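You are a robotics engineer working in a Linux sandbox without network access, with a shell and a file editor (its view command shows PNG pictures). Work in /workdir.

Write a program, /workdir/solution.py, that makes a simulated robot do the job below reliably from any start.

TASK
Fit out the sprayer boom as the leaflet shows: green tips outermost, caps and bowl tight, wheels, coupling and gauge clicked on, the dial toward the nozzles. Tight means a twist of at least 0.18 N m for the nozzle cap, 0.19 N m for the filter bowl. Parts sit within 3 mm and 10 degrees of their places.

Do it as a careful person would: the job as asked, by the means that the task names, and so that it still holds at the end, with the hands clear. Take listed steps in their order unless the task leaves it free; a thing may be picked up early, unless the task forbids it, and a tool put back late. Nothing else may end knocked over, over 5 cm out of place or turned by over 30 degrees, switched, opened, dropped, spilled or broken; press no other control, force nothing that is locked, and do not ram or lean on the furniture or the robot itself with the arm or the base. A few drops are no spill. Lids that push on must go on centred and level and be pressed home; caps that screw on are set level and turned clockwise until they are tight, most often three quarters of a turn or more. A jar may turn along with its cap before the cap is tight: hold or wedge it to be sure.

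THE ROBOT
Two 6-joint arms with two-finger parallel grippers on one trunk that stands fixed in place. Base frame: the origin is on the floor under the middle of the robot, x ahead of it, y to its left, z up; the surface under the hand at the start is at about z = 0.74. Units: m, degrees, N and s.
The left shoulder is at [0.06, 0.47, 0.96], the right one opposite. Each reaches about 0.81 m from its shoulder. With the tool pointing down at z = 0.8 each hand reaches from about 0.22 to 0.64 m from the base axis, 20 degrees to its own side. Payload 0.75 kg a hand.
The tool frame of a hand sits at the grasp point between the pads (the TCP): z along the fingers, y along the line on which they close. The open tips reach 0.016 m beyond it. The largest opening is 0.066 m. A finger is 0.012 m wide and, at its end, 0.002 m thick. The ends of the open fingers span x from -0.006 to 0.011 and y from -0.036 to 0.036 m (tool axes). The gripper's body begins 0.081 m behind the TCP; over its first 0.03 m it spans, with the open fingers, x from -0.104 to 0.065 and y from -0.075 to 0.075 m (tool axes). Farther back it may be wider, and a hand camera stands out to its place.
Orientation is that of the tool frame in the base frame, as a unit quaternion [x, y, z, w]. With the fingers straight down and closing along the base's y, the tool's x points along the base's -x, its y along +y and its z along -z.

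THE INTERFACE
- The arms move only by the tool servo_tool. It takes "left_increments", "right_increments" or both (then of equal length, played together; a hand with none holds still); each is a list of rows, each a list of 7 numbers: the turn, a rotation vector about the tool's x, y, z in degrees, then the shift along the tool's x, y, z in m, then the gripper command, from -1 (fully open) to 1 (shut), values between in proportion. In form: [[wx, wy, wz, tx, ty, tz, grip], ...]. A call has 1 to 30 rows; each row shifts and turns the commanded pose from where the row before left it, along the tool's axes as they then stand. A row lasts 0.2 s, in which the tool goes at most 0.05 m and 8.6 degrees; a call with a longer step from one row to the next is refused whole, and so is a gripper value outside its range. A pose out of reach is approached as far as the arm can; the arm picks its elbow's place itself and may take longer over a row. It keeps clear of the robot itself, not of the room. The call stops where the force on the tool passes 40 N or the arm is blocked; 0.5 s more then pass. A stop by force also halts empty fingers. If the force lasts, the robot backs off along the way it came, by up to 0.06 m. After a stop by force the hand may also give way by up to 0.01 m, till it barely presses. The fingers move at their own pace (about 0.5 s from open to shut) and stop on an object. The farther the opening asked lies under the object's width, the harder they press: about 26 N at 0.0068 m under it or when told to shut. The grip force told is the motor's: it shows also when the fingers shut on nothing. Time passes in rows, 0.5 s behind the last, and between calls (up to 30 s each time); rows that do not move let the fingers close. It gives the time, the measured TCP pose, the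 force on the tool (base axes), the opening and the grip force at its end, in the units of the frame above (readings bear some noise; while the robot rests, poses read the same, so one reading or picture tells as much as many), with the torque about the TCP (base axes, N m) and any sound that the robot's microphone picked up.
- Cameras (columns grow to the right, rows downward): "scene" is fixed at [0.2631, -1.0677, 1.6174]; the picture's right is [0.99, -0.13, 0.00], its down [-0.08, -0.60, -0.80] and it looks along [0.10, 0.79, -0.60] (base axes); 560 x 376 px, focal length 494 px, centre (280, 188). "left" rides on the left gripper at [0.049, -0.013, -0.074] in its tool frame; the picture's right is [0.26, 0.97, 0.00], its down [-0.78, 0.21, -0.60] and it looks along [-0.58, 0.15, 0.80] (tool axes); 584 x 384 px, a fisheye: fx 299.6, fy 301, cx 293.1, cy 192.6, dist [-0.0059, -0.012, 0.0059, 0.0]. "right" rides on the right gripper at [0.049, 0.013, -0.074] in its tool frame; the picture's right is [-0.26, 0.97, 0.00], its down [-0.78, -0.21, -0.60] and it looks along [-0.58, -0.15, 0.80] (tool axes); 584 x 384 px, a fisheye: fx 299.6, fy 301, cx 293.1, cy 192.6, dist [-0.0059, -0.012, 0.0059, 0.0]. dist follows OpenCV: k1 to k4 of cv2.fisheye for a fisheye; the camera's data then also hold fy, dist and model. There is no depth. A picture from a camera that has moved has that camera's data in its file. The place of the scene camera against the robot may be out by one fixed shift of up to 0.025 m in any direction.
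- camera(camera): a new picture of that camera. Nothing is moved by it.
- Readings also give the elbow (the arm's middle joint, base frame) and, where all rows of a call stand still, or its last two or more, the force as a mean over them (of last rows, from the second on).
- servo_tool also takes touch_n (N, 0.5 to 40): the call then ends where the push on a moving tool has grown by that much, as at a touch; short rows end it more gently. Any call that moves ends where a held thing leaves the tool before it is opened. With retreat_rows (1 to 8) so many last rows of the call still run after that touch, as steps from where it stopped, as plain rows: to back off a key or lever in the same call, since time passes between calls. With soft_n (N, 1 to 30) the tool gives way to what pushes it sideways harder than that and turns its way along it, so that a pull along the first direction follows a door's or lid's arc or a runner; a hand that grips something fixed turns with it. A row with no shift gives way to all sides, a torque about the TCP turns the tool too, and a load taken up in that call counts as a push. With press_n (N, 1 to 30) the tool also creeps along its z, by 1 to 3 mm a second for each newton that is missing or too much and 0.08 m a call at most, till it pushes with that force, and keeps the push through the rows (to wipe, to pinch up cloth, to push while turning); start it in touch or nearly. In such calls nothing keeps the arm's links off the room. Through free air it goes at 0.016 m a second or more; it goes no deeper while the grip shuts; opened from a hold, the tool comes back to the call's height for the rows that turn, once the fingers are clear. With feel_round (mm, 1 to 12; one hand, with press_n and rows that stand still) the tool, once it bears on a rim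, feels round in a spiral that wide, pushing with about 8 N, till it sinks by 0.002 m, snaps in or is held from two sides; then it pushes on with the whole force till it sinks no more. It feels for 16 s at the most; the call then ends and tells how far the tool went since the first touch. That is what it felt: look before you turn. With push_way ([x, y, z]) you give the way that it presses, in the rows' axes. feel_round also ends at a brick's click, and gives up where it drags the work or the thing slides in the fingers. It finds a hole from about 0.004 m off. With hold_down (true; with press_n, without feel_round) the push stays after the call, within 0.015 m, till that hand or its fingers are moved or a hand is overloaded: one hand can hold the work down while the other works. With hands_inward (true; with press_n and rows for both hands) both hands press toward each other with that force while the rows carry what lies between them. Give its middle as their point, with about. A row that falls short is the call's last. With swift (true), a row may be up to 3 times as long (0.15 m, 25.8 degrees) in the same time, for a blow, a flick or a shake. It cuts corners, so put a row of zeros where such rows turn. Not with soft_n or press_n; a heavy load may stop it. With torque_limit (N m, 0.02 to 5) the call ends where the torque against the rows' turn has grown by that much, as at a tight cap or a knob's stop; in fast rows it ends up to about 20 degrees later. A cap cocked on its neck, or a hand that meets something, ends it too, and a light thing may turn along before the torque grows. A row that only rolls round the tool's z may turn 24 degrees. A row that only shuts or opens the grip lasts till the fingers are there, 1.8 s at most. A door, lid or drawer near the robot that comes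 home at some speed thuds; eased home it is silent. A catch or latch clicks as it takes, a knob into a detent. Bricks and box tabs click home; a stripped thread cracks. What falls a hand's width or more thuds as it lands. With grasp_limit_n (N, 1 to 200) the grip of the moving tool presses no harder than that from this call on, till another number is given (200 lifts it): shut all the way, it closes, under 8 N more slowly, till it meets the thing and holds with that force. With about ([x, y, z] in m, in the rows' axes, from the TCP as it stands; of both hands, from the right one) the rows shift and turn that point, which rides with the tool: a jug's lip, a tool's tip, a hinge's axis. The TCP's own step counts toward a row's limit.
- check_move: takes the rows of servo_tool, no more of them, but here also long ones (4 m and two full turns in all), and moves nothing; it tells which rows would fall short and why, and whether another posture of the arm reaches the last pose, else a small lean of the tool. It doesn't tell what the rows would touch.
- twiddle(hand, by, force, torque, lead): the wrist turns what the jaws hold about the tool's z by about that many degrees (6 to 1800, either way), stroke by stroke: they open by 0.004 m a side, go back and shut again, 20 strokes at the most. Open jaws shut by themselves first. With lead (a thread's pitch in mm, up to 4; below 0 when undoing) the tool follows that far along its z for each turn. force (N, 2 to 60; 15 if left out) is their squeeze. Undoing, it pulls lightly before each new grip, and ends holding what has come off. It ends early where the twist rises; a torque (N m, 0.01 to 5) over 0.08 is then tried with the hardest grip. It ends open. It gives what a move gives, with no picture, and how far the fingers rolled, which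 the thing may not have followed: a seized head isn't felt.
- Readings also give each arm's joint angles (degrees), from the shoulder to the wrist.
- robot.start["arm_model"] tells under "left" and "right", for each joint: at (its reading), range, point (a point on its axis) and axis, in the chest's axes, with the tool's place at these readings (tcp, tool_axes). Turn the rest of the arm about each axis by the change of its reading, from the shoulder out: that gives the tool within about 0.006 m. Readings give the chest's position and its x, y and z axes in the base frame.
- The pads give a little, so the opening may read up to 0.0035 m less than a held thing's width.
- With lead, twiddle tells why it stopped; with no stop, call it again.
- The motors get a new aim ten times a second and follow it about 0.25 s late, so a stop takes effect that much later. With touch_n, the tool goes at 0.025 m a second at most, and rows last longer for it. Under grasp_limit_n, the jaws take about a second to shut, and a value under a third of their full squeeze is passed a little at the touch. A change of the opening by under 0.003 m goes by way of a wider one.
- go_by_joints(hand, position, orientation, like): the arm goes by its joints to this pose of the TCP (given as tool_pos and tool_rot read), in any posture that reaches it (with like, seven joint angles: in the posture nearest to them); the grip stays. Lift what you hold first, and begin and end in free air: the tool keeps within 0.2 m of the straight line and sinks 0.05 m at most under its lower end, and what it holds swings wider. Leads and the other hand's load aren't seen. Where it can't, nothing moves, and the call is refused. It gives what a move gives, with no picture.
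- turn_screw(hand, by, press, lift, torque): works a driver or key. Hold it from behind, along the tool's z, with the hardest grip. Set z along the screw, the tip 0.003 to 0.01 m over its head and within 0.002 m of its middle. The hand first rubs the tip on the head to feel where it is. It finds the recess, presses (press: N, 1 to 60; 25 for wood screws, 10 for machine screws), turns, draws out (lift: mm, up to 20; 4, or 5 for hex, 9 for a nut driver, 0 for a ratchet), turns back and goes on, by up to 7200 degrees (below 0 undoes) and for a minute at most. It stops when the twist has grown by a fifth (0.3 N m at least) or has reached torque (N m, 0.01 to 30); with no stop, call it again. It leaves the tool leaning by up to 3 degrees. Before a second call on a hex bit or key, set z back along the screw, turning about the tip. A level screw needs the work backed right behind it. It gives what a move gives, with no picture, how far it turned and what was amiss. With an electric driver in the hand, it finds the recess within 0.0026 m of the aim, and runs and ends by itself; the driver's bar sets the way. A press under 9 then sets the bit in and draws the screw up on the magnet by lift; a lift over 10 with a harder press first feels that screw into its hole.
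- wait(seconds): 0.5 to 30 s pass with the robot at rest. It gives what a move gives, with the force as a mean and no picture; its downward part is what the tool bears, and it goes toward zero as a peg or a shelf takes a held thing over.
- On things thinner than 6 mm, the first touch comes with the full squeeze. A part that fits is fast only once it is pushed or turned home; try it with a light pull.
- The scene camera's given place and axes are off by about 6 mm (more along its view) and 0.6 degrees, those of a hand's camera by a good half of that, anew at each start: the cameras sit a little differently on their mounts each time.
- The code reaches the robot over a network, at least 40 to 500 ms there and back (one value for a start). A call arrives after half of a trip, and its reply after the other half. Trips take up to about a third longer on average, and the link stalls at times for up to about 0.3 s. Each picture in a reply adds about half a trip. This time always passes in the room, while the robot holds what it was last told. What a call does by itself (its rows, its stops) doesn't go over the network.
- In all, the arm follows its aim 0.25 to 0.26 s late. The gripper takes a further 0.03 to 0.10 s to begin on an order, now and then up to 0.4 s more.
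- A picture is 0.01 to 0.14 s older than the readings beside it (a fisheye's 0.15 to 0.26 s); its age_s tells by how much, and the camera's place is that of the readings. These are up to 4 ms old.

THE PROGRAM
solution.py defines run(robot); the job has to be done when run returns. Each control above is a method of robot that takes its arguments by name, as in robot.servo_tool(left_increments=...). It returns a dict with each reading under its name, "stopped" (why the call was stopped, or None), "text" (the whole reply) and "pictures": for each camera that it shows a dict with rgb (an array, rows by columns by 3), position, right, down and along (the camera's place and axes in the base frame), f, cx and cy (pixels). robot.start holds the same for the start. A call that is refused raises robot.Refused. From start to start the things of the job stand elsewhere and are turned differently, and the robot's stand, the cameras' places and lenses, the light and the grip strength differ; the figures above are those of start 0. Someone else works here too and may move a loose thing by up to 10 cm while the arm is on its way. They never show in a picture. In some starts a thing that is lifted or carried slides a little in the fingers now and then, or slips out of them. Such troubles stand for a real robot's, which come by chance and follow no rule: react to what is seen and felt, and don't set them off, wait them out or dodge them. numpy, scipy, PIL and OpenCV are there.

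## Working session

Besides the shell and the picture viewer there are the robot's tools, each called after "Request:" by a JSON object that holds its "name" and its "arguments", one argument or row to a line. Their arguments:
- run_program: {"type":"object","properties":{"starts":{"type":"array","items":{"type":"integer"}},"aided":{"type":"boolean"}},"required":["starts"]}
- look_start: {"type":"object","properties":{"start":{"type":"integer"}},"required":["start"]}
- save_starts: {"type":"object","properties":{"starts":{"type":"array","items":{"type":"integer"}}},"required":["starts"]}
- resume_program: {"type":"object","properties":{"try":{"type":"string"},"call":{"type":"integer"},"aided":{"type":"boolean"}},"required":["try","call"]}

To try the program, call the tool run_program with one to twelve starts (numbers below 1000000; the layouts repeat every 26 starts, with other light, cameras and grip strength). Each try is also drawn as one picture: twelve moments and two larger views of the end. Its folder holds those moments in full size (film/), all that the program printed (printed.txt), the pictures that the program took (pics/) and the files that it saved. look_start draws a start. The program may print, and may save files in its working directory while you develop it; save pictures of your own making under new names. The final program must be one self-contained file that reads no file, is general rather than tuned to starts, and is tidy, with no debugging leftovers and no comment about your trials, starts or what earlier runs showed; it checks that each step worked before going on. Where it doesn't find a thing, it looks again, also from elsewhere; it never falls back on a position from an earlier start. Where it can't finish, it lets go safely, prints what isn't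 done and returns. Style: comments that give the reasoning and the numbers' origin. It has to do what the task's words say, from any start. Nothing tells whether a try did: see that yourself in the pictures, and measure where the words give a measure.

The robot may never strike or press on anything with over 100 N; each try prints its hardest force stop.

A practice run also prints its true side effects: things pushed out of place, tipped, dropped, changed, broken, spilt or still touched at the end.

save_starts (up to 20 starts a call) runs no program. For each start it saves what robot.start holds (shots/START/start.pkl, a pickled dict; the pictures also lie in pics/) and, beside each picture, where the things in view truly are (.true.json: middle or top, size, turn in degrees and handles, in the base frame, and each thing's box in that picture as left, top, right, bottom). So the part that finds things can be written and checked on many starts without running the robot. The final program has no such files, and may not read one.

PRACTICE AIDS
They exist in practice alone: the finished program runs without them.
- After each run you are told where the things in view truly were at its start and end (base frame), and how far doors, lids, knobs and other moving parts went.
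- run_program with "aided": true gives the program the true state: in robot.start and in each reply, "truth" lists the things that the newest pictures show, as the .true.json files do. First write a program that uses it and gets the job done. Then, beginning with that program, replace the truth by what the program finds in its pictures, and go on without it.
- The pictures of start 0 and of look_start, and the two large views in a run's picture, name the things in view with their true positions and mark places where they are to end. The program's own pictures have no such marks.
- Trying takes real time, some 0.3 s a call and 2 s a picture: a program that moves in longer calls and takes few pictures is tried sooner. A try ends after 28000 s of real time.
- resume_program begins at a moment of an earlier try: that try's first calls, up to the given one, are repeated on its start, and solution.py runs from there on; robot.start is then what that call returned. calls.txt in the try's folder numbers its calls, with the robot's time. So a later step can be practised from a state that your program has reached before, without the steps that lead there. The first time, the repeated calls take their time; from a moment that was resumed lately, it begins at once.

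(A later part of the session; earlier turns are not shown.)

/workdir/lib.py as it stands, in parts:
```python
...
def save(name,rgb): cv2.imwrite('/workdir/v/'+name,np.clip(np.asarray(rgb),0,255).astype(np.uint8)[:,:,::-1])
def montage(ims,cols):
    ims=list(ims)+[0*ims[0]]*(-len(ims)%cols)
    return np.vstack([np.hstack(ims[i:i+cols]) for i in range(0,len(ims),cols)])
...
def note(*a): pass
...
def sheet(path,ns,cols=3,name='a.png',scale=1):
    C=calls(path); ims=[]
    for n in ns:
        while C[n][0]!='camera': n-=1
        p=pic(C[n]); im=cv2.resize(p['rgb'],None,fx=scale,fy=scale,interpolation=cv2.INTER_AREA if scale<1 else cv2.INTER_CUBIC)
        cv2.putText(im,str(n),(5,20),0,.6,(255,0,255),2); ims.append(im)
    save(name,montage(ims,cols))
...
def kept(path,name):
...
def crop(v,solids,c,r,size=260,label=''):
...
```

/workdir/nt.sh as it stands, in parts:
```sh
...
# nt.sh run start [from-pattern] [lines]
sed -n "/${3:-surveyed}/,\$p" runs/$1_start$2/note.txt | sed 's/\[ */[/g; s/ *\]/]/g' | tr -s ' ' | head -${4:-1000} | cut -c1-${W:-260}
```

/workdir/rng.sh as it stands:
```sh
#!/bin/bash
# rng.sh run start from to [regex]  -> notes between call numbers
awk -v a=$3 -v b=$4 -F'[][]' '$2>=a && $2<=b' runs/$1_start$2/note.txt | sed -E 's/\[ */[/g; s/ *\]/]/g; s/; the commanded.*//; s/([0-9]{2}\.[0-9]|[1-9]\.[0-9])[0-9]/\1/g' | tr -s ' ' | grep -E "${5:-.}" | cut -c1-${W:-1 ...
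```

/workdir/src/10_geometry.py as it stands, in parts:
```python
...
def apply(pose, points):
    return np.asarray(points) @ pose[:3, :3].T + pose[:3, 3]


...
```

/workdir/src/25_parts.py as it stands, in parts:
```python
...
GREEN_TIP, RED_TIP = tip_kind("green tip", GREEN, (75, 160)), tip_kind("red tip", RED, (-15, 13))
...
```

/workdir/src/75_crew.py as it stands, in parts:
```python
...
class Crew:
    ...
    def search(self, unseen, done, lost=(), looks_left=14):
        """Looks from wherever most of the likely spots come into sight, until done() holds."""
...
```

```bash
cd /workdir && cat lib.py; for s in 6 7 9 10 11; do echo == $s; grep -E "surveyed|TROUBLE" runs/012_start$s/note.txt | sed 's/array//g; s/ \+/ /g' | cut -c1-220; done
```

```text
import glob,pickle,json,sys,os,time
for f in sorted(glob.glob('/workdir/src/*.py')): exec(compile(open(f).read(),f,'exec'))
np.set_printoptions(suppress=True,linewidth=200,precision=2)
def load(path):
    start,LOG=pickle.load(open(path+'/log.pkl','rb')); return start,LOG
def pic(entry):
    p=list(entry[2]['pictures'].values())[0]; return dict(p,rgb=cv2.imdecode(p['rgb'],1))
def save(name,rgb): cv2.imwrite('/workdir/v/'+name,np.clip(np.asarray(rgb),0,255).astype(np.uint8)[:,:,::-1])
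def montage(ims,cols):
    ims=list(ims)+[0*ims[0]]*(-len(ims)%cols)
    return np.vstack([np.hstack(ims[i:i+cols]) for i in range(0,len(ims),cols)])
class Fake:
    def __init__(s,start): s.start=start
def sub(f,a,b):
    s=open(f).read(); assert s.count(a)==1,(f,a,s.count(a)); open(f,'w').write(s.replace(a,b))
class Replay:
    def __init__(s,start): s.start=start
    def camera(s,camera): return {'pictures':{camera:s.next}}
def replay_views(path):
    start,LOG=load(path); rb=Replay(start); A={h:Arm(rb,h) for h in('left','right')}; out=[]
    for e in LOG:
        if e[0]=='servo_tool':
            for a in A.values(): a.reply=e[2]; a.tool=a._tool_in(e[2])
        if e[0]=='camera':
            a=A[e[1]['camera']]; rb.next=pic(e); out.append((a,a.look()))
    for a in A.values(): a.reply=start
    return list(A.values()),out
def calibrated(s):
    arms,V=replay_views(f'runs/007_start{s}'); B=Boom(arms); B.pose,c=pickle.load(open(f'runs/007_start{s}/cal.pkl','rb'))
    for a,(e,m) in zip(arms,c): a.error,a.mount=e,m
    return arms,B,[(a,a.placed(v)) for a,v in V[:22]]
def truth(s):
    T={}
    for f in glob.glob(f'/workdir/shots/{s%26}/pics/*.true.json'):
        for t in json.load(open(f))['things']: T[t['name'],tuple(t['centre'])]=t
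    return list(T.values())
NAMES={'nozzle strainer':'strainer','green spray tip':'green tip','red spray tip':'red tip','nozzle cap':'cap','pressure gauge':'gauge','hose coupling':'coupling','gauge block':'block'}
def note(*a): pass
def calls(path):
    start,LOG=load(path); out={};n=0
    for e in LOG:
        if e[0]=='x': out.setdefault(('x',n),[]).append(e); continue
        n+=1; out[n]=e
    return out
def sheet(path,ns,cols=3,name='a.png',scale=1):
    C=calls(path); ims=[]
    for n in ns:
        while C[n][0]!='camera': n-=1
        p=pic(C[n]); im=cv2.resize(p['rgb'],None,fx=scale,fy=scale,interpolation=cv2.INTER_AREA if scale<1 else cv2.INTER_CUBIC)
        cv2.putText(im,str(n),(5,20),0,.6,(255,0,255),2); ims.append(im)
    save(name,montage(ims,cols))
def recal(path):
    arms,V=replay_views(path); B=Boom(arms); C=calls(path); ns=[n for n in C if isinstance(n,int) and C[n][0]=='camera']
    if not os.path.exists(path+'/cal.pkl'):
        for a in arms:
            mine=[v for b,v in V if b is a][:8]; a.find_mount(mine[:3])
            for v in mine: B.sight(a,v)
        pickle.dump((B.pose,[(a.error,a.mount) for a in arms]),open(path+'/cal.pkl','wb'))
    B.pose,c=pickle.load(open(path+'/cal.pkl','rb'))
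    for a,(e,m) in zip(arms,c): a.error,a.mount=e,m
    return arms,B,{n:(a,a.placed(v)) for n,(a,v) in zip(ns,V)}
def overlay(v,solids,scale=1.5):
    im=cv2.resize(np.clip(v.rgb,0,255).astype(np.uint8),None,fx=scale,fy=scale,interpolation=cv2.INTER_CUBIC)
    for sh,po in solids:
        P=apply(po,sh.edges(apply(inv(po),v.eye))[0]); px=v.project(P); k=v.shows(px); P,px=P[k],px[k]
        if len(P):
            for p in px[v.expect(px,[(sh,po)])[0]>norm(P-v.eye)-.5*MM]: im[int((p[1]+.5)*scale),int((p[0]+.5)*scale)]=(0,255,0)
    return im
def kept(path,name):
    C=calls(path); out=[]
    for k in C:
        if isinstance(k,tuple):
            for e in C[k]:
                if e[2][0][0]==name:
                    n=k[1]; cands=[m for m in range(n,n-8,-1) if m in C and C[m][0]=='camera']
                    m=cands[1] if (len(C[k])>1 and e is C[k][0]) else cands[0]
                    out.append((m,View(pic(C[m]),e[1]),e[2][0][1]))
    return out
def crop(v,solids,c,r,size=260,label=''):
    "upright zoom round point c (r = width in m) with the visible model edges as dots"
    mid=v.project(c); k=size/(300*r/norm(c-v.eye))
    im=cv2.warpAffine(np.clip(v.rgb,0,255).astype(np.uint8),np.array([[-k,0,size/2+k*mid[0]],[0,-k,size/2+k*mid[1]]]),(size,size),flags=cv2.INTER_CUBIC)
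    for i,(sh,po) in enumerate(solids):
        P=apply(po,sh.edges(apply(inv(po),v.eye))[0]); px=v.project(P); ok=v.shows(px); P,px=P[ok],px[ok]
        if len(P):
            for p in px[v.expect(px,solids)[0]>norm(P-v.eye)-.5*MM]: cv2.circle(im,tuple(np.round(size/2-k*(p-mid)).astype(int).tolist()),1,[(0,255,0),(0,255,255)][i>0],-1)
    cv2.putText(im,label,(3,14),0,.5,(255,0,255),1); return im
== 6
[43] surveyed 44.07 [ 0.47 -0.08] [('rack', ([ 64., 326.])), ('rack', ([-22., 325.])), ('block', ([ 61., -360.]))]
[256] TROUBLE the red tip has slid too far in the fingers
[274] TROUBLE the red tip is no longer where it was
[312] TROUBLE the red tip is not in the hand as it should be
[315] TROUBLE no hand gets at the red tip
[315] TROUBLE no hand gets at the red tip
[315] TROUBLE no hand gets at the red tip
[353] TROUBLE the green tip has slid too far in the fingers
== 7
[48] surveyed 42.45 [0.42 0.18] [('block', ([ 63., -360.])), ('rack', ([ 62., 323.])), ('rack', ([-23., 324.]))]
[217] TROUBLE the green tip has slid too far in the fingers
[586] TROUBLE the left arm was stopped on its way
== 9
[44] surveyed 60.53 [0.47 0.02] [('rack', ([ 63., 325.])), ('block', ([ 64., -361.])), ('rack', ([ 43., 261.])), ('rack', ([-22., 325.]))]
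[100] TROUBLE the strainer is no longer where it was
[243] TROUBLE the green tip has slid too far in the fingers
[931] TROUBLE the filter bowl is no longer where it was
[941] TROUBLE the filter bowl is no longer where it was
[951] TROUBLE the filter bowl is no longer where it was
[961] TROUBLE the filter bowl is no longer where it was
[1035] TROUBLE the gauge is no longer where it was
[1039] TROUBLE the gauge is no longer where it was
[1043] TROUBLE the gauge is no longer where it was
[1047] TROUBLE the gauge is no longer where it was
== 10
[45] surveyed 45.52 [ 0.47 -0.09] [('rack', ([-21., 329.])), ('rack', ([ 63., 324.])), ('block', ([ 63., -359.]))]
[551] TROUBLE the right arm was stopped on its way
[554] TROUBLE in tidy_up the right arm was stopped on its way
[557] TROUBLE in tidy_up the right arm was stopped on its way
[560] TROUBLE in tidy_up the right arm was stopped on its way
[563] TROUBLE in tidy_up the right arm was stopped on its way
[658] TROUBLE the cap at -50 mm along the boom does not go on
== 11
[44] surveyed 58.18 [ 0.47 -0.08] [('rack', ([ 65., 325.])), ('block', ([ 62., -360.])), ('rack', ([-22., 324.]))]
[100] TROUBLE the left arm was stopped on its way
```

```bash
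cd /workdir && W=220 ./rng.sh 012 6 240 316 'pick|moved|shut|held|slid|TROUBLE|SEAT|!|push|guess' | head -70
```

```text
[241] push foot [1.1 1.1 2.1] goal 1.3 F [1.5, -1.9, 0.5] w 10.6
[246] SEAT red tip at 50 mm along the boom 1 t 584.9
[246] pick red tip [0.31 0.19 0.75] left direct 0.6 pitch 18.0
[250] guess 103 11 [(256, (0.76), (0.86)), (237, (0.37), (0.81))] [-2.5 1.9 -3.] 16
[250] guess 0 0 [(246, (0.55), (0.83)), (262, (0.5), (0.89))] [-1.1 1.8 0.66] 3
[250] guess 103 11 [(256, (0.76), (0.86)), (235, (0.36), (0.82))] [-3.1 1.9 -2.6] 16
[250] guess 37 2 [(233, (0.4), (0.84)), (242, (0.3), (0.87))] [1.7 0.5 -0.42] 44
[250] guess 37 2 [(228, (0.39), (0.82)), (245, (0.32), (0.88))] [-0.34 0.88 -1.2] 4
[250] guess 180 22 [(213, (0.42), (0.73)), (233, (0.36), (0.77))] [-3.4 2.8 -0.12] 0
[250] moved [-2.0 2.0 0.77] [0.1 -0.06 0.] TRUE [2. -1. -0.8] z[0. 22.] tilt 0 yaw -117
[254] shut 10.6 30.8 pinch [-0.73 1.0 -4.3]
[256] slid? 0.49 0.48
[256] held 0.49 w 10.6 pinch [-0.82 0.58 -5.5] dfoot [-2.9 -0.65 -0.48] drot [0.71 -10.2 0.26] TRUE [-1.3 -0.7 -1.8] z[22. 49.] tilt 12 yaw -121
[256] TROUBLE the red tip has slid too far in the fingers
[259] push foot [-1.3 -0.63 -1.7] goal -3.0 F [-4.0, 2.2, 7.2] w 10.6
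[260] push foot [-0.89 -1.0 -1.8] goal -6.0 F [-4.6, 4.6, 13.8] w 10.6
[269] SEAT red tip at 50 mm along the boom 2 t 635.9
[269] pick red tip [0.31 0.13 0.75] left direct 0.6 pitch 18.0
[274] moved [0. 0. 0.] [0. 0. 0.] TRUE [19.8 5. -2.1] z[-8. 25.] tilt 107 yaw -31
[274] TROUBLE the red tip is no longer where it was
[274] SEAT red tip at 50 mm along the boom 3 t 654.4
[278] pick red tip [0.29 0.35 0.75] left direct 0.9 pitch 18.0
[283] guess 103 11 [(253, (0.76), (0.84)), (225, (0.42), (0.77))] [0.47 -0.48 -1.7] 14
[283] guess 0 0 [(242, (0.52), (0.82)), (268, (0.57), (0.9))] [-0.63 0.45 -0.52] 2
[283] guess 103 11 [(253, (0.76), (0.85)), (261, (0.47), (0.87))] [-4.1 -0.97 -1.1] 23
[283] guess 37 2 [(230, (0.38), (0.82)), (244, (0.48), (0.89))] [-0.69 0.03 -1.2] 10
[283] guess 38 2 [(227, (0.39), (0.83)), (242, (0.34), (0.88))] [1.7 0.38 1.0] 28
[283] guess 180 22 [(219, (0.47), (0.75)), (229, (0.35), (0.76))] [-3.8 1.5 0.47] 1
[283] moved [-1.4 -1.2 -0.52] [0.05 0.01 0.] TRUE [1.8 0.8 0.4] z[0. 22.] tilt 0 yaw 56
[287] shut 10.6 30.9 pinch [0.47 0.15 -4.4]
[289] slid? 0.39 0.4
[289] held 0.39 w 10.6 pinch [-0.87 0.29 -4.8] dfoot [-1.7 0.35 -0.24] drot [-0.73 -1.3 0.13] TRUE [1.9 0.5 0.1] z[24. 46.] tilt 0 yaw 57
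[292] slid? 0.37 0.37
[292] held 0.37 w 10.6 pinch [-0.25 0.13 -5.5] dfoot [0.98 -0.22 -0.85] drot [0.23 1.2 0.02] TRUE [-0.9 -0.2 0.1] z[77. 101.] tilt 3 yaw -77
[295] push foot [0.78 -0.4 3.5] goal -0.48 F [1.4, 0.1, 6.3] w 10.6
[296] push foot [0.7 -0.56 3.3] goal -2.0 F [-0.6, 1.0, 6.9] w 10.6
[302] SEAT red tip at -50 mm along the boom 1 t 725.5
[302] pick red tip [0.33 0.14 0.75] left relay 0.6 pitch -104.0
[306] guess 107 12 [(203, (0.61), (0.84)), (227, (0.54), (0.89))] [-2.1 -0.1 -3.1] 1
[306] guess 104 11 [(180, (0.5), (0.61)), (180, (0.37), (0.62))] [0.98 -0.77 0.62] 3
[306] guess 45 3 [(168, (0.22), (0.59)), (188, (0.21), (0.66))] [-2.9 1.7 1.8] 19
[306] guess 50 4 [(152, (0.29), (0.52)), (188, (0.25), (0.65))] [-2.8 0.35 -2.3] 12
[306] guess 0 0 [(159, (0.22), (0.54)), (186, (0.15), (0.65))] [-1.2 -0.52 0.61] 6
[306] guess 180 22 [(164, (0.29), (0.56)), (182, (0.25), (0.62))] [2.1 -1.3 -0.] 2
[306] moved [-0.71 -2.0 -2.9] [0.3 0.42 1.7] TRUE [1.3 1.4 3.7] z[-8. 25.] tilt 107 yaw -31
[312] shut 17.5 30.9 pinch [0.06 0.12 -1.5]
[312] TROUBLE the red tip is not in the hand as it should be
[315] SEAT red tip at -50 mm along the boom 2 t 758.2
[315] TROUBLE no hand gets at the red tip
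[315] SEAT red tip at -50 mm along the boom 3 t 758.2
[315] TROUBLE no hand gets at the red tip
[315] SEAT red tip at -50 mm along the boom 4 t 758.2
[315] TROUBLE no hand gets at the red tip
[315] SEAT green tip at -150 mm along the boom 1 t 758.2
[315] pick green tip [0.47 0.13 0.75] left relay 0.4 pitch 12.0
```

```bash
cd /workdir && W=220 ./rng.sh 012 9 922 945 'pick|moved|shut|held|slid|TROUBLE|SEAT|!|push|guess|search' | head -30; W=220 ./rng.sh 012 9 1028 1040 'pick|moved|shut|held|slid|TROUBLE|SEAT|!|push|guess|search'
```

```text
[926] SEAT filter bowl at 42 mm along the boom 1 t 1889.7
[926] pick filter bowl [0.59 0. 0.77] left direct 5.0 pitch -36.0
[931] guess 0 0 [(1636, (0.6), (0.85)), (-9, (0.08), (-0.01))] [-38.4 -4.9 -0.08] 2
[931] guess 79 19 [(1344, (0.39), (0.56)), (-257, (0.08), (-0.12))] [-35.7 -9.2 -2.3] 6
[931] guess 99 28 [(1312, (0.21), (0.63)), (79, (0.09), (0.04))] [-38.0 -4.3 -1.6] 4
[931] moved [0. 0. 0.] [0. 0. 0.] TRUE [0.1 1.9 -0.4] z[0. 61.] tilt 0 yaw 83
[931] TROUBLE the filter bowl is no longer where it was
[931] SEAT filter bowl at 42 mm along the boom 2 t 1907.0
[934] search left [0.47 0.] 0.09 [3, 1, 0, 0, 0, 0, 0, 0, 2, 1, 1]
[936] search left [0.47 0.] 0.08 [3, 1, 0, 0, 0, 0, 0, 1, 2, 1, 1]
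[936] pick filter bowl [0.59 0. 0.77] left direct 5.0 pitch -36.0
[941] guess 0 0 [(1627, (0.6), (0.85)), (-16, (0.1), (-0.01))] [-40.1 -0.34 0.] 1
[941] guess 80 19 [(1312, (0.39), (0.54)), (-278, (0.09), (-0.12))] [-34.4 3.6 -1.8] 5
[941] guess 99 28 [(1263, (0.22), (0.6)), (68, (0.1), (0.03))] [-40.5 -0.26 -2.0] 5
[941] moved [0. 0. 0.] [0. 0. 0.] TRUE [0.1 1.9 -0.3] z[0. 61.] tilt 0 yaw 83
[941] TROUBLE the filter bowl is no longer where it was
[941] SEAT filter bowl at 42 mm along the boom 3 t 1940.5
[944] search left [0.47 0.] 0.09 [3, 1, 0, 0, 0, 0, 0, 0, 2, 1, 1]
[1031] SEAT gauge at -32 mm along the boom 1 t 2161.3
[1031] pick gauge [0.34 -0.18 0.78] right direct 2.0 pitch 30.0
[1035] guess 0 -1 [(695, (0.59), (0.56)), (526, (0.04), (0.49))] [-43.8 15.3 -0.31] 10
[1035] guess 0 -1 [(695, (0.59), (0.56)), (434, (0.05), (0.42))] [-44.9 14.8 -0.79] 3
[1035] moved [0. 0. 0.] [0. 0. 0.] TRUE [-0.6 -0.6 2.1] z[0. 76.] tilt 0 yaw 60
[1035] TROUBLE the gauge is no longer where it was
[1035] SEAT gauge at -32 mm along the boom 2 t 2172.2
[1035] pick gauge [0.34 -0.18 0.78] right direct 1.9 pitch 30.0
[1039] guess 0 -1 [(709, (0.59), (0.57)), (627, (0.06), (0.59))] [-42.1 17.0 1.1] 9
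[1039] guess 0 -1 [(708, (0.59), (0.58)), (546, (0.04), (0.51))] [-42.7 15.9 1.5] 2
[1039] moved [0. 0. 0.] [0. 0. 0.] TRUE [-0.7 0.1 1.6] z[0. 76.] tilt 0 yaw 60
[1039] TROUBLE the gauge is no longer where it was
[1039] SEAT gauge at -32 mm along the boom 3 t 2180.8
[1039] pick gauge [0.34 -0.18 0.78] right direct 1.9 pitch 30.0
```

```bash
cd /workdir && export OMP_NUM_THREADS=1 && python3 -c "
from lib import *
sheet('runs/012_start9',[929,931,1033,1035],2,'a.png')
"
```

```text
(no output)
```

View /workdir/v/a.png

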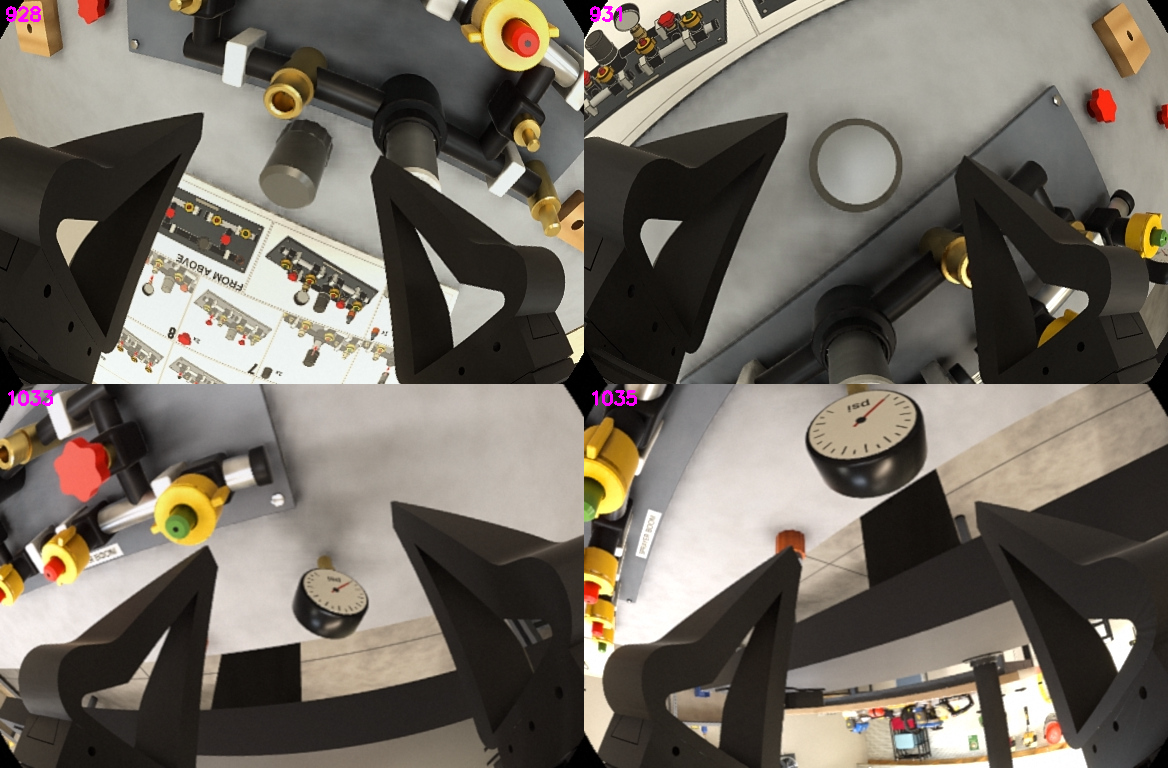

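```bash
cd /workdir && for s in 6 7 9 10 11; do echo == $s; W=150 ./rng.sh 012 $s 120 470 'pick .*tip|held.* w (9|10|11)\.|TROUBLE|shut (9|10|11)\.' | sed -E 's/dfoot \[[^]]*\] //; s/yaw -?[0-9]+//; s/TRUE \[[^]]*\] z\[[^]]*\]//' | head -34; done
```

```text
== 6
[221] pick green tip [0.34 0.29 0.75] left direct 0.2 pitch 6.0
[233] shut 10.6 30.9 pinch [0.66 -0.62 -4.5]
[235] held 0.38 w 10.6 pinch [-0.09 0.32 -4.7] drot [-0.34 -1.9 0.03]  tilt 0 
[238] held 0.3 w 10.6 pinch [-0.4 0.51 -4.5] drot [-1.5 -2.6 -0.39]  tilt 3 
[246] pick red tip [0.31 0.19 0.75] left direct 0.6 pitch 18.0
[254] shut 10.6 30.8 pinch [-0.73 1.0 -4.3]
[256] held 0.49 w 10.6 pinch [-0.82 0.58 -5.5] drot [0.71 -10.2 0.26]  tilt 12 
[256] TROUBLE the red tip has slid too far in the fingers
[269] pick red tip [0.31 0.13 0.75] left direct 0.6 pitch 18.0
[274] TROUBLE the red tip is no longer where it was
[278] pick red tip [0.29 0.35 0.75] left direct 0.9 pitch 18.0
[287] shut 10.6 30.9 pinch [0.47 0.15 -4.4]
[289] held 0.39 w 10.6 pinch [-0.87 0.29 -4.8] drot [-0.73 -1.3 0.13]  tilt 0 
[292] held 0.37 w 10.6 pinch [-0.25 0.13 -5.5] drot [0.23 1.2 0.02]  tilt 3 
[302] pick red tip [0.33 0.14 0.75] left relay 0.6 pitch -104.0
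[312] TROUBLE the red tip is not in the hand as it should be
[315] TROUBLE no hand gets at the red tip
[315] TROUBLE no hand gets at the red tip
[315] TROUBLE no hand gets at the red tip
[315] pick green tip [0.47 0.13 0.75] left relay 0.4 pitch 12.0
[322] shut 10.6 30.8 pinch [-1.9 -0.12 -4.7]
[324] held 0.29 w 10.6 pinch [-1.2 0.22 -5.1] drot [-0.93 -0.13 0.23]  tilt 2 
[327] held 0.5 w 10.6 pinch [-1.1 0.34 -5.1] drot [-0.07 -1.2 -0.14]  tilt 1 
[334] pick green tip [0.32 -0.01 0.75] right direct 0.2 pitch 0.0
[345] shut 10.6 30.7 pinch [0.32 0.31 -3.8]
[347] held 0.45 w 10.6 pinch [-0.02 -0.06 -3.9] drot [-0.24 -1.8 -0.06]  tilt 0 
[349] held 0.44 w 10.6 pinch [1.7 0.19 -0.25] drot [4.9 -16.3 8.9]  tilt 3 
[351] held 0.36 w 10.6 pinch [1.1 -0.01 3.8] drot [0.61 13.1 -10.2]  tilt 19 
[353] held 0.37 w 10.6 pinch [-0.11 -0.59 4.8] drot [-1.9 -11.8 4.2]  tilt 8 
[353] TROUBLE the green tip has slid too far in the fingers
[367] pick green tip [0.49 -0.32 0.75] right direct 0.2 pitch 0.0
[371] pick green tip [0.49 -0.31 0.75] right direct 0.6 pitch 24.0
[378] shut 10.6 30.9 pinch [-0.9 -0.78 -4.5]
[380] held 0.47 w 10.6 pinch [-0.76 -0.14 -4.8] drot [0.16 -1.0 -0.01]  tilt 36 
== 7
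[140] pick green tip [0.55 0.24 0.75] left direct 0.2 pitch 6.0
[148] shut 10.7 20.8 pinch [0.9 0.68 -3.5]
[150] held 0.38 w 10.7 pinch [1.7 0.12 -2.9] drot [0.71 -1.0 -0.]  tilt 1 
[152] held 0.33 w 10.7 pinch [4.0 -0.22 0.44] drot [-5.6 -20.5 -8.5]  tilt 1 
[154] held 0.33 w 10.7 pinch [4.1 0.39 -0.05] drot [6.2 3. 1.4]  tilt 22 
[156] held 0.37 w 10.7 pinch [4.4 -0.18 -0.06] drot [-2.0 -4.4 -1.3]  tilt 17 
[164] pick red tip [0.53 0.52 0.75] left direct 0.2 pitch 6.0
[172] shut 10.7 21.3 pinch [-0.61 -0.11 -4.5]
[174] held 0.4 w 10.7 pinch [-1.2 0.15 -5.0] drot [-0.6 -0.35 0.05]  tilt 0 
[176] held 0.35 w 10.7 pinch [-0.9 0.15 -5.8] drot [-0.16 0.17 0.]  tilt 1 
[184] pick red tip [0.31 0.68 0.75] left direct 0.2 pitch 6.0
[191] shut 10.7 21.0 pinch [-0.53 0.41 -5.2]
[193] held 0.47 w 10.7 pinch [-1.0 0.17 -5.5] drot [-1.0 -1.0 0.]  tilt 1 
[196] held 0.33 w 10.7 pinch [-0.63 0.07 -6.4] drot [0.45 0.36 -0.02]  tilt 3 
[204] pick green tip [0.66 0.45 0.75] left direct 0.3 pitch 12.0
[211] shut 10.7 20.7 pinch [-1.0 -0.68 -4.4]
[213] held 0.42 w 10.7 pinch [-1.5 0.1 -4.4] drot [0.46 -1.2 -0.06]  tilt 1 
[215] held 0.25 w 10.7 pinch [0.13 0.11 -2.4] drot [-0.87 -12.1 -0.63]  tilt 2 
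[217] held 0.39 w 10.7 pinch [1.1 -0.01 0.02] drot [-3.6 -13.5 -7.1]  tilt 13 
[217] TROUBLE the green tip has slid too far in the fingers
[230] pick green tip [0.3 0.14 0.75] left direct 0.2 pitch 6.0
[234] pick green tip [0.3 0.14 0.75] left direct 0.9 pitch 30.0
[241] shut 10.7 20.7 pinch [0.65 0.5 -4.1]
[243] held 0.37 w 10.7 pinch [-0.59 0.16 -3.9] drot [-1.0 -0.46 1.1]  tilt 37 
[245] held 0.43 w 10.7 pinch [-0.45 0.21 -4.1] drot [-0.43 0.75 0.43]  tilt 2 
== 9
[168] pick green tip [0.35 0.14 0.75] left direct 0.2 pitch 0.0
[176] shut 10.7 26.9 pinch [-0.03 -0.52 -3.7]
[178] held 0.44 w 10.7 pinch [-0.67 -0.12 -3.8] drot [0.53 -1.4 0.09]  tilt 0 
[180] held 0.45 w 10.7 pinch [1.1 -0.3 -0.55] drot [-3.8 -18.6 -6.6]  tilt 2 
[182] held 0.42 w 10.7 pinch [1.4 -0.14 -0.55] drot [3.0 2.2 1.3]  tilt 21 
[190] pick red tip [0.37 0.29 0.75] left direct 0.2 pitch 0.0
[197] shut 10.4 27.2 pinch [-0.46 -1.1 -3.9]
[199] held 0.43 w 10.4 pinch [-0.98 0.02 -4.4] drot [0.05 -0.29 0.01]  tilt 1 
[201] held 0.36 w 10.4 pinch [-1.1 -0.07 -4.7] drot [-0.37 0.04 0.]  tilt 0 
[211] pick red tip [0.39 0. 0.76] right direct 0.3 pitch 12.0
[220] shut 10.4 26.7 pinch [-0.48 0.44 -4.1]
[222] held 0.46 w 10.7 pinch [-1.1 -0.22 -4.6] drot [-0.22 -1.4 0.]  tilt 0 
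[224] held 0.41 w 10.7 pinch [-0.82 -0.19 -5.1] drot [0.03 0.12 -0.02]  tilt 1 
[232] pick green tip [0.61 0.08 0.75] left direct 2.8 pitch 36.0
[241] shut 10.7 26.9 pinch [-0.76 -0.7 -5.0]
[243] held 0.5 w 10.7 pinch [-0.04 0.08 -5.2] drot [0.79 -2.0 -0.36]  tilt 2 
[243] TROUBLE the green tip has slid too far in the fingers
[256] pick green tip [0.35 0.05 0.75] right direct 0.3 pitch 12.0
[268] shut 10.4 26.5 pinch [1.1 -0.24 -5.0]
[270] held 0.44 w 10.4 pinch [1. -0.3 -5.] drot [0.14 -0.28 -0.02]  tilt 0 
[272] held 0.32 w 10.4 pinch [4.7 0.15 -2.3] drot [3.7 -29.6 4.5]  tilt 1 
[274] held 0.36 w 10.4 pinch [4.8 0.24 -1.9] drot [-0.52 3.2 -1.3]  tilt 31 
[289] shut 10.7 27.3 pinch [1.8 0.16 -3.8]
[291] held 0.37 w 10.7 pinch [6.0 0.57 -1.0] drot [4.9 -32.8 5.1]  tilt 30 
[293] held 0.38 w 10.7 pinch [5.8 0.32 -1.0] drot [-2.3 -3.2 0.33]  tilt 36 
== 10
[183] pick green tip [0.29 0.28 0.75] left direct 0.2 pitch 6.0
[191] shut 10.7 33.7 pinch [-0.75 -0.85 -4.4]
[193] held 0.41 w 10.7 pinch [-0.6 0.07 -3.8] drot [-0.59 -0.3 0.3]  tilt 0 
[195] held 0.24 w 10.7 pinch [-0.03 0.14 -3.9] drot [-0.59 3.6 0.5]  tilt 1 
[203] pick red tip [0.4 -0.04 0.76] right direct 0.5 pitch 18.0
[211] shut 10.4 32.8 pinch [0.44 0.21 -4.4]
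[213] held 0.48 w 10.4 pinch [0.47 -0.07 -5.0] drot [0.02 -0.99 -0.03]  tilt 1 
[215] held 0.48 w 10.4 pinch [0.88 0.13 -6.1] drot [-0.04 0. 0.]  tilt 1 
[223] pick red tip [0.6 0.33 0.75] left relay 0.2 pitch 6.0
[231] shut 10.7 33.3 pinch [1.2 0.22 -5.7]
[233] held 0.45 w 10.7 pinch [0.22 -0.02 -4.9] drot [-0. -1.6 -0.42]  tilt 0 
[236] held 0.46 w 10.7 pinch [0.16 0.01 -4.7] drot [-0. 0.04 0.]  tilt 1 
[243] pick red tip [0.32 0. 0.75] right direct 0.2 pitch 0.0
[254] shut 10.7 32.6 pinch [-0.39 0.29 -5.3]
[256] held 0.42 w 10.7 pinch [-0.64 -0.11 -5.8] drot [-0.4 -1.1 -0.06]  tilt 0 
[258] held 0.41 w 10.7 pinch [-0.46 -0.12 -6.1] drot [0.43 -0.07 0.01]  tilt 1 
[268] pick green tip [0.36 -0.06 0.75] right direct 0.2 pitch 0.0
[276] shut 10.4 32.4 pinch [0.93 -0.63 -3.1]
[278] held 0.44 w 10.4 pinch [1. -0.13 -2.8] drot [-0.39 -0.88 0.06]  tilt 0 
[280] held 0.41 w 10.4 pinch [2.8 0.45 0.71] drot [4.8 -17.3 8.9]  tilt 2 
[282] held 0.46 w 10.4 pinch [3.0 0.12 1.0] drot [-3.1 0.21 -1.0]  tilt 20 
== 11
[181] pick green tip [0.61 0.26 0.75] left direct 0.3 pitch 12.0
[189] shut 10.9 21.0 pinch [-0.83 -0.06 -4.4]
[191] held 0.42 w 10.9 pinch [-1.0 0.07 -4.1] drot [0.28 -0.64 -0.1]  tilt 1 
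[193] held 0.39 w 10.9 pinch [-0.98 0.12 -4.0] drot [0.24 -0.2 -0.03]  tilt 1 
[203] pick red tip [0.26 0.02 0.75] right direct 0.3 pitch 12.0
[212] shut 10.9 21.1 pinch [-0.25 -0.52 -5.1]
[214] held 0.45 w 10.9 pinch [-0.9 -0.31 -5.9] drot [-0.46 -0.26 0.09]  tilt 0 
[216] held 0.43 w 10.9 pinch [-0.46 -0.14 -6.8] drot [0.52 0.01 -0.11]  tilt 0 
[224] pick red tip [0.4 -0.05 0.76] right direct 0.4 pitch 12.0
[232] shut 10.9 21.3 pinch [-0.2 -1.0 -4.5]
[234] held 0.48 w 10.9 pinch [-0.42 -0.2 -5.4] drot [0.33 -0.24 -0.06]  tilt 0 
[236] held 0.44 w 10.9 pinch [-0.24 -0.15 -5.8] drot [-0.07 0.12 0.03]  tilt 1 
[245] pick green tip [0.47 0.05 0.76] left relay 8.1 pitch 24.0
[254] shut 10.5 21.2 pinch [0.43 -0.47 -5.9]
[256] held 0.46 w 10.5 pinch [-0.86 0.1 -6.0] drot [-0.85 -0.99 0.41]  tilt 1 
[259] held 0.5 w 10.5 pinch [-0.91 0.04 -5.7] drot [0.71 -0.47 -0.31]  tilt 1 
[265] pick green tip [0.32 -0.01 0.75] right direct 0.2 pitch 0.0
[274] shut 10.9 20.7 pinch [-1.3 -0.43 -3.4]
[276] held 0.4 w 10.9 pinch [-2.2 -0.05 -2.8] drot [0.14 -1.8 0.17]  tilt 0 
[279] held 0.29 w 10.9 pinch [-2.7 -0.17 -2.4] drot [-0.12 -1.9 -0.11]  tilt 2 
```

```bash
cd /workdir && export OMP_NUM_THREADS=1 && cat src/30_vision.py && python3 -c "
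from lib import *
ims=[]
for s,ns in ((7,(150,152)),(9,(178,180)),(10,(278,280)),(9,(270,272))):
    for n,v,p in kept('runs/012_start%d'%s,'green tip'):
        if n in ns: ims.append(crop(v,[(GREEN_TIP.shape,p)],apply(p,GREEN_TIP.shape.centre),.06,300,'%d/%d'%(s,n)))
save('a.png',montage(ims,4))
"
```

```text
# ---------------------------------------------------------------- seeing

def tone(rgb):
    """Log brightness and two log colour ratios.

    Differences of these do not change with exposure or colour cast. The
    ratios weigh more, since shade and gloss change mostly the brightness.
    """
    mix = np.array([[1 / 3, 1.0, 0.5], [1 / 3, -1.0, 0.5], [1 / 3, 0.0, -1.0]], np.float32)
    return np.log(np.asarray(rgb, np.float32) + 12) @ mix


def sample(image, pixels):
    flat = np.asarray(pixels, np.float32).reshape(-1, 2)
    padded = np.pad(flat, ((0, 1024 - len(flat) % 1024), (0, 0))).reshape(-1, 1024, 2)
    values = cv2.remap(image, padded, None, cv2.INTER_LINEAR, borderMode=cv2.BORDER_REPLICATE)
    return values.reshape(-1, *image.shape[2:])[:len(flat)].reshape(pixels.shape[:-1] + image.shape[2:])


class View:
    """A hand camera's fisheye picture and the pose from which it was taken."""

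    def __init__(self, picture, pose, angles=None):
        self.rgb = cv2.GaussianBlur(np.asarray(picture["rgb"], np.float32), (0, 0), 0.6)
        self.focal = np.array([picture["f"], picture["fy"]])
        self.middle = np.array([picture["cx"], picture["cy"]]) - PIXEL_CENTRE
        self.bend = [*picture["dist"][::-1], 1.0]
        self.pose, self.angles = pose, angles

    @property
    def eye(self):
        return self.pose[:3, 3]

    def moved(self, pose):
        other = copy.copy(self)
        other.pose = pose
        return other

    def project(self, points):
        p = (points - self.eye) @ self.pose[:3, :3]
        off = np.hypot(p[..., 0], p[..., 1]) + 1e-12
        angle = np.arctan2(off, p[..., 2])
        scale = angle * np.polyval(self.bend, angle ** 2) / off
        return p[..., :2] * scale[..., None] * self.focal + self.middle

    def rays(self, pixels):
        p = (pixels - self.middle) / self.focal
        angle = bent = norm(p)
        for _ in range(3):
            angle = bent / np.polyval(self.bend, angle ** 2)
        rays = np.concatenate([unit(p) * np.sin(angle)[..., None], np.cos(angle)[..., None]], -1)
        return rays @ self.pose[:3, :3].T

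    def on_level(self, pixels, z):
        """Where the pixels' rays come down to a height."""
        rays = self.rays(pixels)
        return self.eye + rays * (z - self.eye[2]) / np.minimum(rays[..., 2:], -1e-3)

    def shows(self, pixels, margin=3):
        """Inside the frame, and inside the lens's image circle of 318 px."""
        size = np.array(self.rgb.shape[1::-1])
        inside = ((pixels > margin) & (pixels < size - 1 - margin)).all(-1)
        return inside & (norm(pixels - self.middle) < 318 - margin)

    def expect(self, pixels, scene):
        """Depth and colour that the scene, a list of (shape, pose), gives these pixels."""
        rays = self.rays(pixels)
        depth, colour = np.full(len(rays), np.inf), np.tile(np.array(TABLE, float), (len(rays), 1))
        for shape, pose in scene:
            to_centre = apply(pose, shape.centre) - self.eye
            near = np.flatnonzero(norm(np.cross(rays, to_centre)) < shape.radius)
            if len(near):
                d, c = shape.cast(apply(inv(pose), self.eye), rays[near] @ pose[:3, :3])
                nearer = d < depth[near]
                depth[near[nearer]], colour[near[nearer]] = d[nearer], c[nearer]
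        return depth, colour

    def render(self, scene, step=4):
        """Coarse pictures of the scene's depth and colour."""
        rows, columns = (np.arange(step / 2 - 0.5, n, step) for n in self.rgb.shape[:2])
        return [cv2.resize(np.float32(values).reshape(len(rows), len(columns), -1), self.rgb.shape[1::-1],
                           interpolation=cv2.INTER_NEAREST) for values in self.expect(grid(rows, columns)[:, ::-1], scene)]


class Edges:
    """A shape's visible edges in one view, each with the steps of colour found across it."""

    CHOICES = 3

    def __init__(self, view, shape, pose, others, reach):
        points, tangents = shape.edges(apply(inv(pose), view.eye))
        world = apply(pose, points)
        pixels = view.project(world)
        run = view.project(apply(pose, points + 1e-4 * tangents)) - pixels
        normals = unit(run[:, ::-1] * [1, -1])
        scene = [(shape, pose), *others]
        keep = np.flatnonzero(view.shows(pixels))
        keep = keep[view.expect(pixels[keep], scene)[0] > norm(world[keep] - view.eye) - 0.5 * MM]
        before, after = (view.expect(pixels[keep] + s * normals[keep], scene)[1] for s in (-0.4, 0.4))
        step = tone(after) - tone(before)
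        clear = norm(step) > 0.25
        keep, step, paint = keep[clear], step[clear], unit(after - before)[clear]
        self.view, self.index, self.points, self.normals = view, keep, points[keep], normals[keep]

        offsets = np.arange(-reach - 2, reach + 3)
        lines = pixels[keep, None] + offsets[:, None] * self.normals[:, None]
        aside = unit(run[keep])[:, None]
        colours = sum(sample(view.rgb, lines + s * aside) for s in (-1, 0, 1)) / 3
        slope = np.einsum("nkc,nc->nk", colours[:, 2:] - colours[:, :-2], paint)
        low, peak, high = slope[:, :-2], slope[:, 1:-1], slope[:, 2:]
        seen = tone(colours[:, 4:]) - tone(colours[:, :-4])
        along = np.maximum(np.einsum("nkc,nc->nk", seen, unit(step)), 0)
        # A step counts by how much of the expected one it has, and how well its hue agrees.
        score = np.clip(1.8 * along / norm(step)[:, None] - 0.25, 0, 1) * (along / (norm(seen) + 1e-6)) ** 3
        score *= (peak > low) & (peak >= high) & (peak > 4) & view.shows(lines[:, 2:-2], 2)
        place = offsets[2:-2] + 0.5 * (high - low) / np.maximum(2 * peak - low - high, 1e-6)
        best = np.argsort(-score * (1 - 0.3 * abs(offsets[2:-2]) / reach), 1)[:, :self.CHOICES]
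        self.score = np.take_along_axis(score, best, 1)
        self.found = (np.clip(np.take_along_axis(place, best, 1), -99, 99)
                      + (pixels[keep] * self.normals).sum(1)[:, None])

    def across(self, world):
        return (self.view.project(world) * self.normals).sum(-1)

    def match(self, pose, centre, blur):
        """Each edge's miss in pixels, its weight, and its change with a turn and shift of the pose."""
        world = apply(pose, self.points)
        here = self.across(world)
        gradient = ((self.across(world + 1e-5 * np.eye(3)[:, None]) - here) / 1e-5).T
        miss = self.found - here[:, None]
        weight = self.score * np.exp(-0.5 * (miss / blur) ** 2)
        total = weight.sum(1) + 1e-12
        return (weight * miss).sum(1) / total, total / (total + 0.15), np.c_[np.cross(world - centre, gradient), gradient]


class Fit:
    """The pose at which a shape's edges lie best on those of some views.

    belief is the information on the starting pose: a turn about the pivot (a
    point of the shape, else its centre), then a shift, in the room's axes. share
    is the part of the edges in sight that were found, count their number.
    """

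    EDGE_NOISE = 1.5    # px; more than the scatter, since neighbours err alike

    def __init__(self, views, shape, pose, belief, reaches, pivot=None):
        start, self.pose, pivot = pose, pose, shape.centre if pivot is None else pivot
        for reach in reaches:
            edges = [Edges(view, shape, self.pose, others, reach) for view, others in views]
            for blur in np.geomspace(0.6 * reach, max(0.8, 0.15 * reach), 7):
                centre = apply(self.pose, pivot)
                miss, weight, slope = map(np.concatenate, zip(*(e.match(self.pose, centre, blur) for e in edges)))
                weighted = slope.T * weight / max(blur, self.EDGE_NOISE) ** 2
                moved = np.r_[rotvec(self.pose @ inv(start)), centre - apply(start, pivot)]
                self.information = weighted @ slope
                change = np.linalg.solve(self.information + belief, weighted @ miss - belief @ moved)
                self.pose = shift(change[3:]) @ turn_about(centre, rot(change[:3])) @ self.pose
        self.count = weight.sum()
        self.share = self.count / (len(weight) + 5)
        self.edges = edges  #D
```

View /workdir/v/a.png

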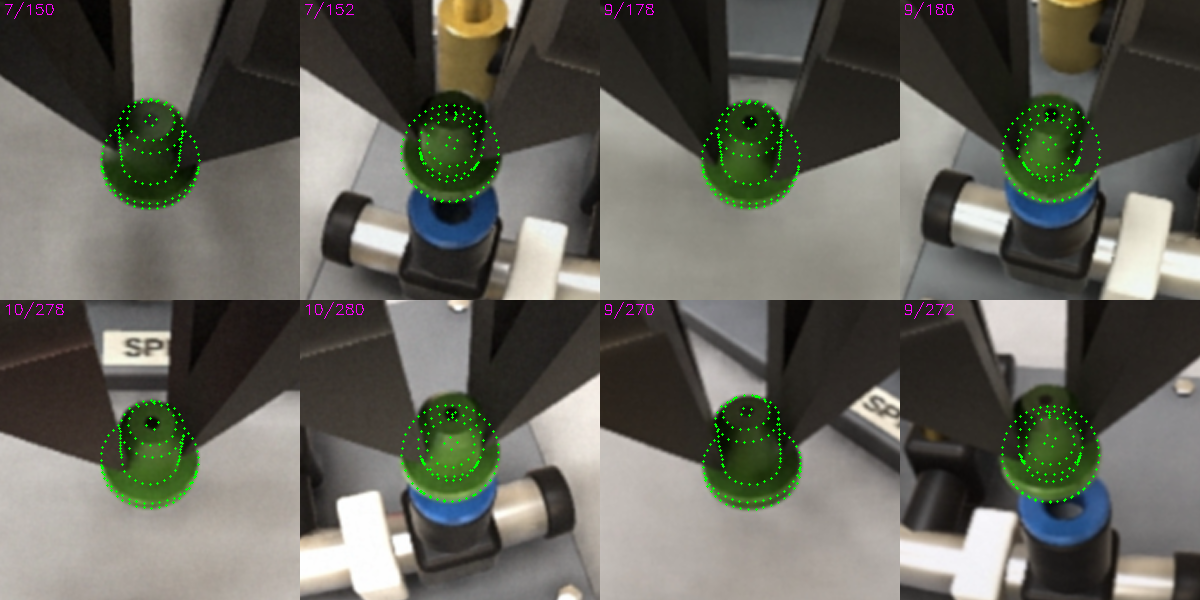

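```bash
cd /workdir && cat > c6.py <<'E'
import re,sys
for s in sys.argv[2:]:
    L=open(f'runs/{sys.argv[1]}_start{s}/note.txt').read().split('\n'); seat=''; n=0
    for a,b in zip(L,L[1:]):
        if 'SEAT' in a: seat=a.split('SEAT ')[1].split(' at')[0]
        if 'slid?' in a:
            n+=1; f,g=map(float,re.findall(r'[\d.]+',a.split('slid?')[1]))
            dr=[float(x) for x in re.search(r'drot \[([^]]*)\]',b).group(1).split()]; df=[float(x) for x in re.search(r'dfoot \[([^]]*)\]',b).group(1).split()]
            if g>1.15*f or max(map(abs,dr))>6 or max(map(abs,df))>3.5: print(s,b.split()[0],seat,f,g,'dfoot',[round(x) for x in df],'drot',[round(x) for x in dr],re.sub(r' +',' ',b.split('TRUE')[1]))
    print(s,'looks',n)
E
python3 c6.py 012 6 7 9 10 11
```

```text
6 [64] strainer 0.54 0.54 dfoot [7, 2, -3] drot [-3, 17, 8]  [-0.6 -1.3 2.4] z[ 84. 120.] tilt 20 yaw -58
6 [139] strainer 0.39 0.48 dfoot [-5, 1, 2] drot [-1, -8, 3]  [-2.3 -2.2 3.2] z[23. 52.] tilt 1 yaw 141
6 [141] strainer 0.37 0.44 dfoot [-5, 0, 0] drot [1, -8, 1]  [-6.3 -0.9 4.6] z[ 9. 42.] tilt 8 yaw 142
6 [161] strainer 0.38 0.49 dfoot [0, -2, 1] drot [1, -1, 1]  [-0.8 0.2 1.4] z[23. 53.] tilt 1 yaw 143
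6 [185] strainer 0.36 0.48 dfoot [-2, 2, 1] drot [-1, -3, 2]  [-1. -1.5 2.1] z[22. 52.] tilt 1 yaw -30
6 [206] strainer 0.37 0.47 dfoot [-5, -1, 1] drot [0, -8, -1]  [-3.5 0.6 2.4] z[23. 53.] tilt 1 yaw -33
6 [208] strainer 0.43 0.43 dfoot [5, 0, -2] drot [1, 8, -1]  [-1. -0.5 1.4] z[ 86. 118.] tilt 8 yaw 13
6 [256] red tip 0.49 0.48 dfoot [-3, -1, 0] drot [1, -10, 0]  [-1.3 -0.7 -1.8] z[22. 49.] tilt 12 yaw -121
6 [349] green tip 0.31 0.41 dfoot [-3, -2, 3] drot [5, -16, 9]  [0.4 1. 4. ] z[ 86. 109.] tilt 3 yaw 178
6 [351] green tip 0.27 0.31 dfoot [3, 0, 5] drot [1, 13, -10]  [2.5 0.4 8. ] z[ 88. 117.] tilt 19 yaw -172
6 [353] green tip 0.28 0.35 dfoot [-4, 0, 0] drot [-2, -12, 4]  [-1.2 0.7 9.4] z[ 92. 118.] tilt 8 yaw 177
6 [1052] valve wheel 0.48 0.56 dfoot [-4, 0, 0] drot [3, -18, -2]  [-1.6 0.6 0.8] z[75. 97.] tilt 1 yaw 145
6 looks 54
7 [124] strainer 0.37 0.43 dfoot [-8, 0, 1] drot [0, -16, 0]  [10.1 -5.9 2.8] z[23. 53.] tilt 1 yaw 56
7 [127] strainer 0.4 0.47 dfoot [8, -1, 1] drot [5, 16, -3]  [ 2.7 -6.8 2.9] z[ 71. 105.] tilt 15 yaw 62
7 [152] green tip 0.2 0.34 dfoot [-3, 1, 3] drot [-6, -21, -9]  [ 7. -6.3 3.4] z[ 92. 114.] tilt 1 yaw 104
7 [154] green tip 0.33 0.34 dfoot [1, -1, 0] drot [6, 3, 1]  [ 8.1 -6.5 4.2] z[ 83. 112.] tilt 22 yaw 95
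7 [215] green tip 0.21 0.26 dfoot [-2, 0, 2] drot [-1, -12, -1]  [ 1.2 -5.4 1.7] z[ 79. 102.] tilt 2 yaw 103
7 [217] green tip 0.25 0.41 dfoot [-3, 1, 2] drot [-4, -14, -7]  [ 2.5 -6.2 5.5] z[ 88. 116.] tilt 13 yaw 102
7 [418] cap 0.54 0.55 dfoot [0, 0, 0] drot [0, -3, 7]  [ 4. -5.9 1.4] z[101. 122.] tilt 2 yaw 105
7 [621] cap 0.4 0.48 dfoot [-3, 0, -1] drot [-2, -9, 0]  [ 6.1 -5.5 2.1] z[23. 43.] tilt 1 yaw -175
7 [624] cap 0.59 0.59 dfoot [3, -1, 0] drot [1, 11, -1]  [ 1.9 -5.7 0.9] z[ 90. 120.] tilt 14 yaw 63
7 looks 44
9 [55] strainer 0.4 0.48 dfoot [-8, 0, 2] drot [0, -11, 7]  [-3.6 -0.2 3.3] z[25. 55.] tilt 0 yaw -122
9 [57] strainer 0.49 0.48 dfoot [6, 0, -1] drot [1, 10, -1]  [-0.3 0.1 4.4] z[ 83. 116.] tilt 10 yaw -54
9 [82] strainer 0.4 0.49 dfoot [0, -2, 2] drot [1, -1, 4]  [-1.6 2.5 1.9] z[24. 54.] tilt 1 yaw -81
9 [180] green tip 0.32 0.42 dfoot [-3, 1, 2] drot [-4, -19, -7]  [-1.4 1. 3.4] z[ 86. 108.] tilt 2 yaw -38
9 [272] green tip 0.24 0.32 dfoot [-5, -1, 2] drot [4, -30, 5]  [-0.5 0.8 4.1] z[ 89. 112.] tilt 1 yaw -4
9 [291] green tip 0.21 0.38 dfoot [-5, -1, 3] drot [5, -33, 5]  [1.1 2.6 2.9] z[ 81. 114.] tilt 30 yaw -6
9 looks 46
10 [119] strainer 0.36 0.44 dfoot [-9, -2, 2] drot [2, -15, 2]  [-5. 5.4 4. ] z[22. 51.] tilt 1 yaw -14
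10 [121] strainer 0.37 0.45 dfoot [9, 1, -2] drot [-1, 16, -1]  [0.5 5.6 2.3] z[ 87. 123.] tilt 15 yaw 58
10 [167] strainer 0.37 0.43 dfoot [-8, -2, 2] drot [1, -16, 0]  [-3.7 11.3 2.2] z[23. 52.] tilt 2 yaw -2
10 [170] strainer 0.42 0.42 dfoot [9, 0, -2] drot [1, 15, -1]  [0.1 5.1 2.8] z[ 87. 123.] tilt 15 yaw 119
10 [280] green tip 0.29 0.4 dfoot [-3, -1, 3] drot [5, -17, 9]  [-0.3 6.1 3.7] z[ 90. 113.] tilt 2 yaw -63
10 [379] cap 0.58 0.58 dfoot [-1, 0, -1] drot [-3, -2, -7]  [-1.8 5.4 -0.1] z[24. 44.] tilt 1 yaw 104
10 looks 52
11 looks 45
```

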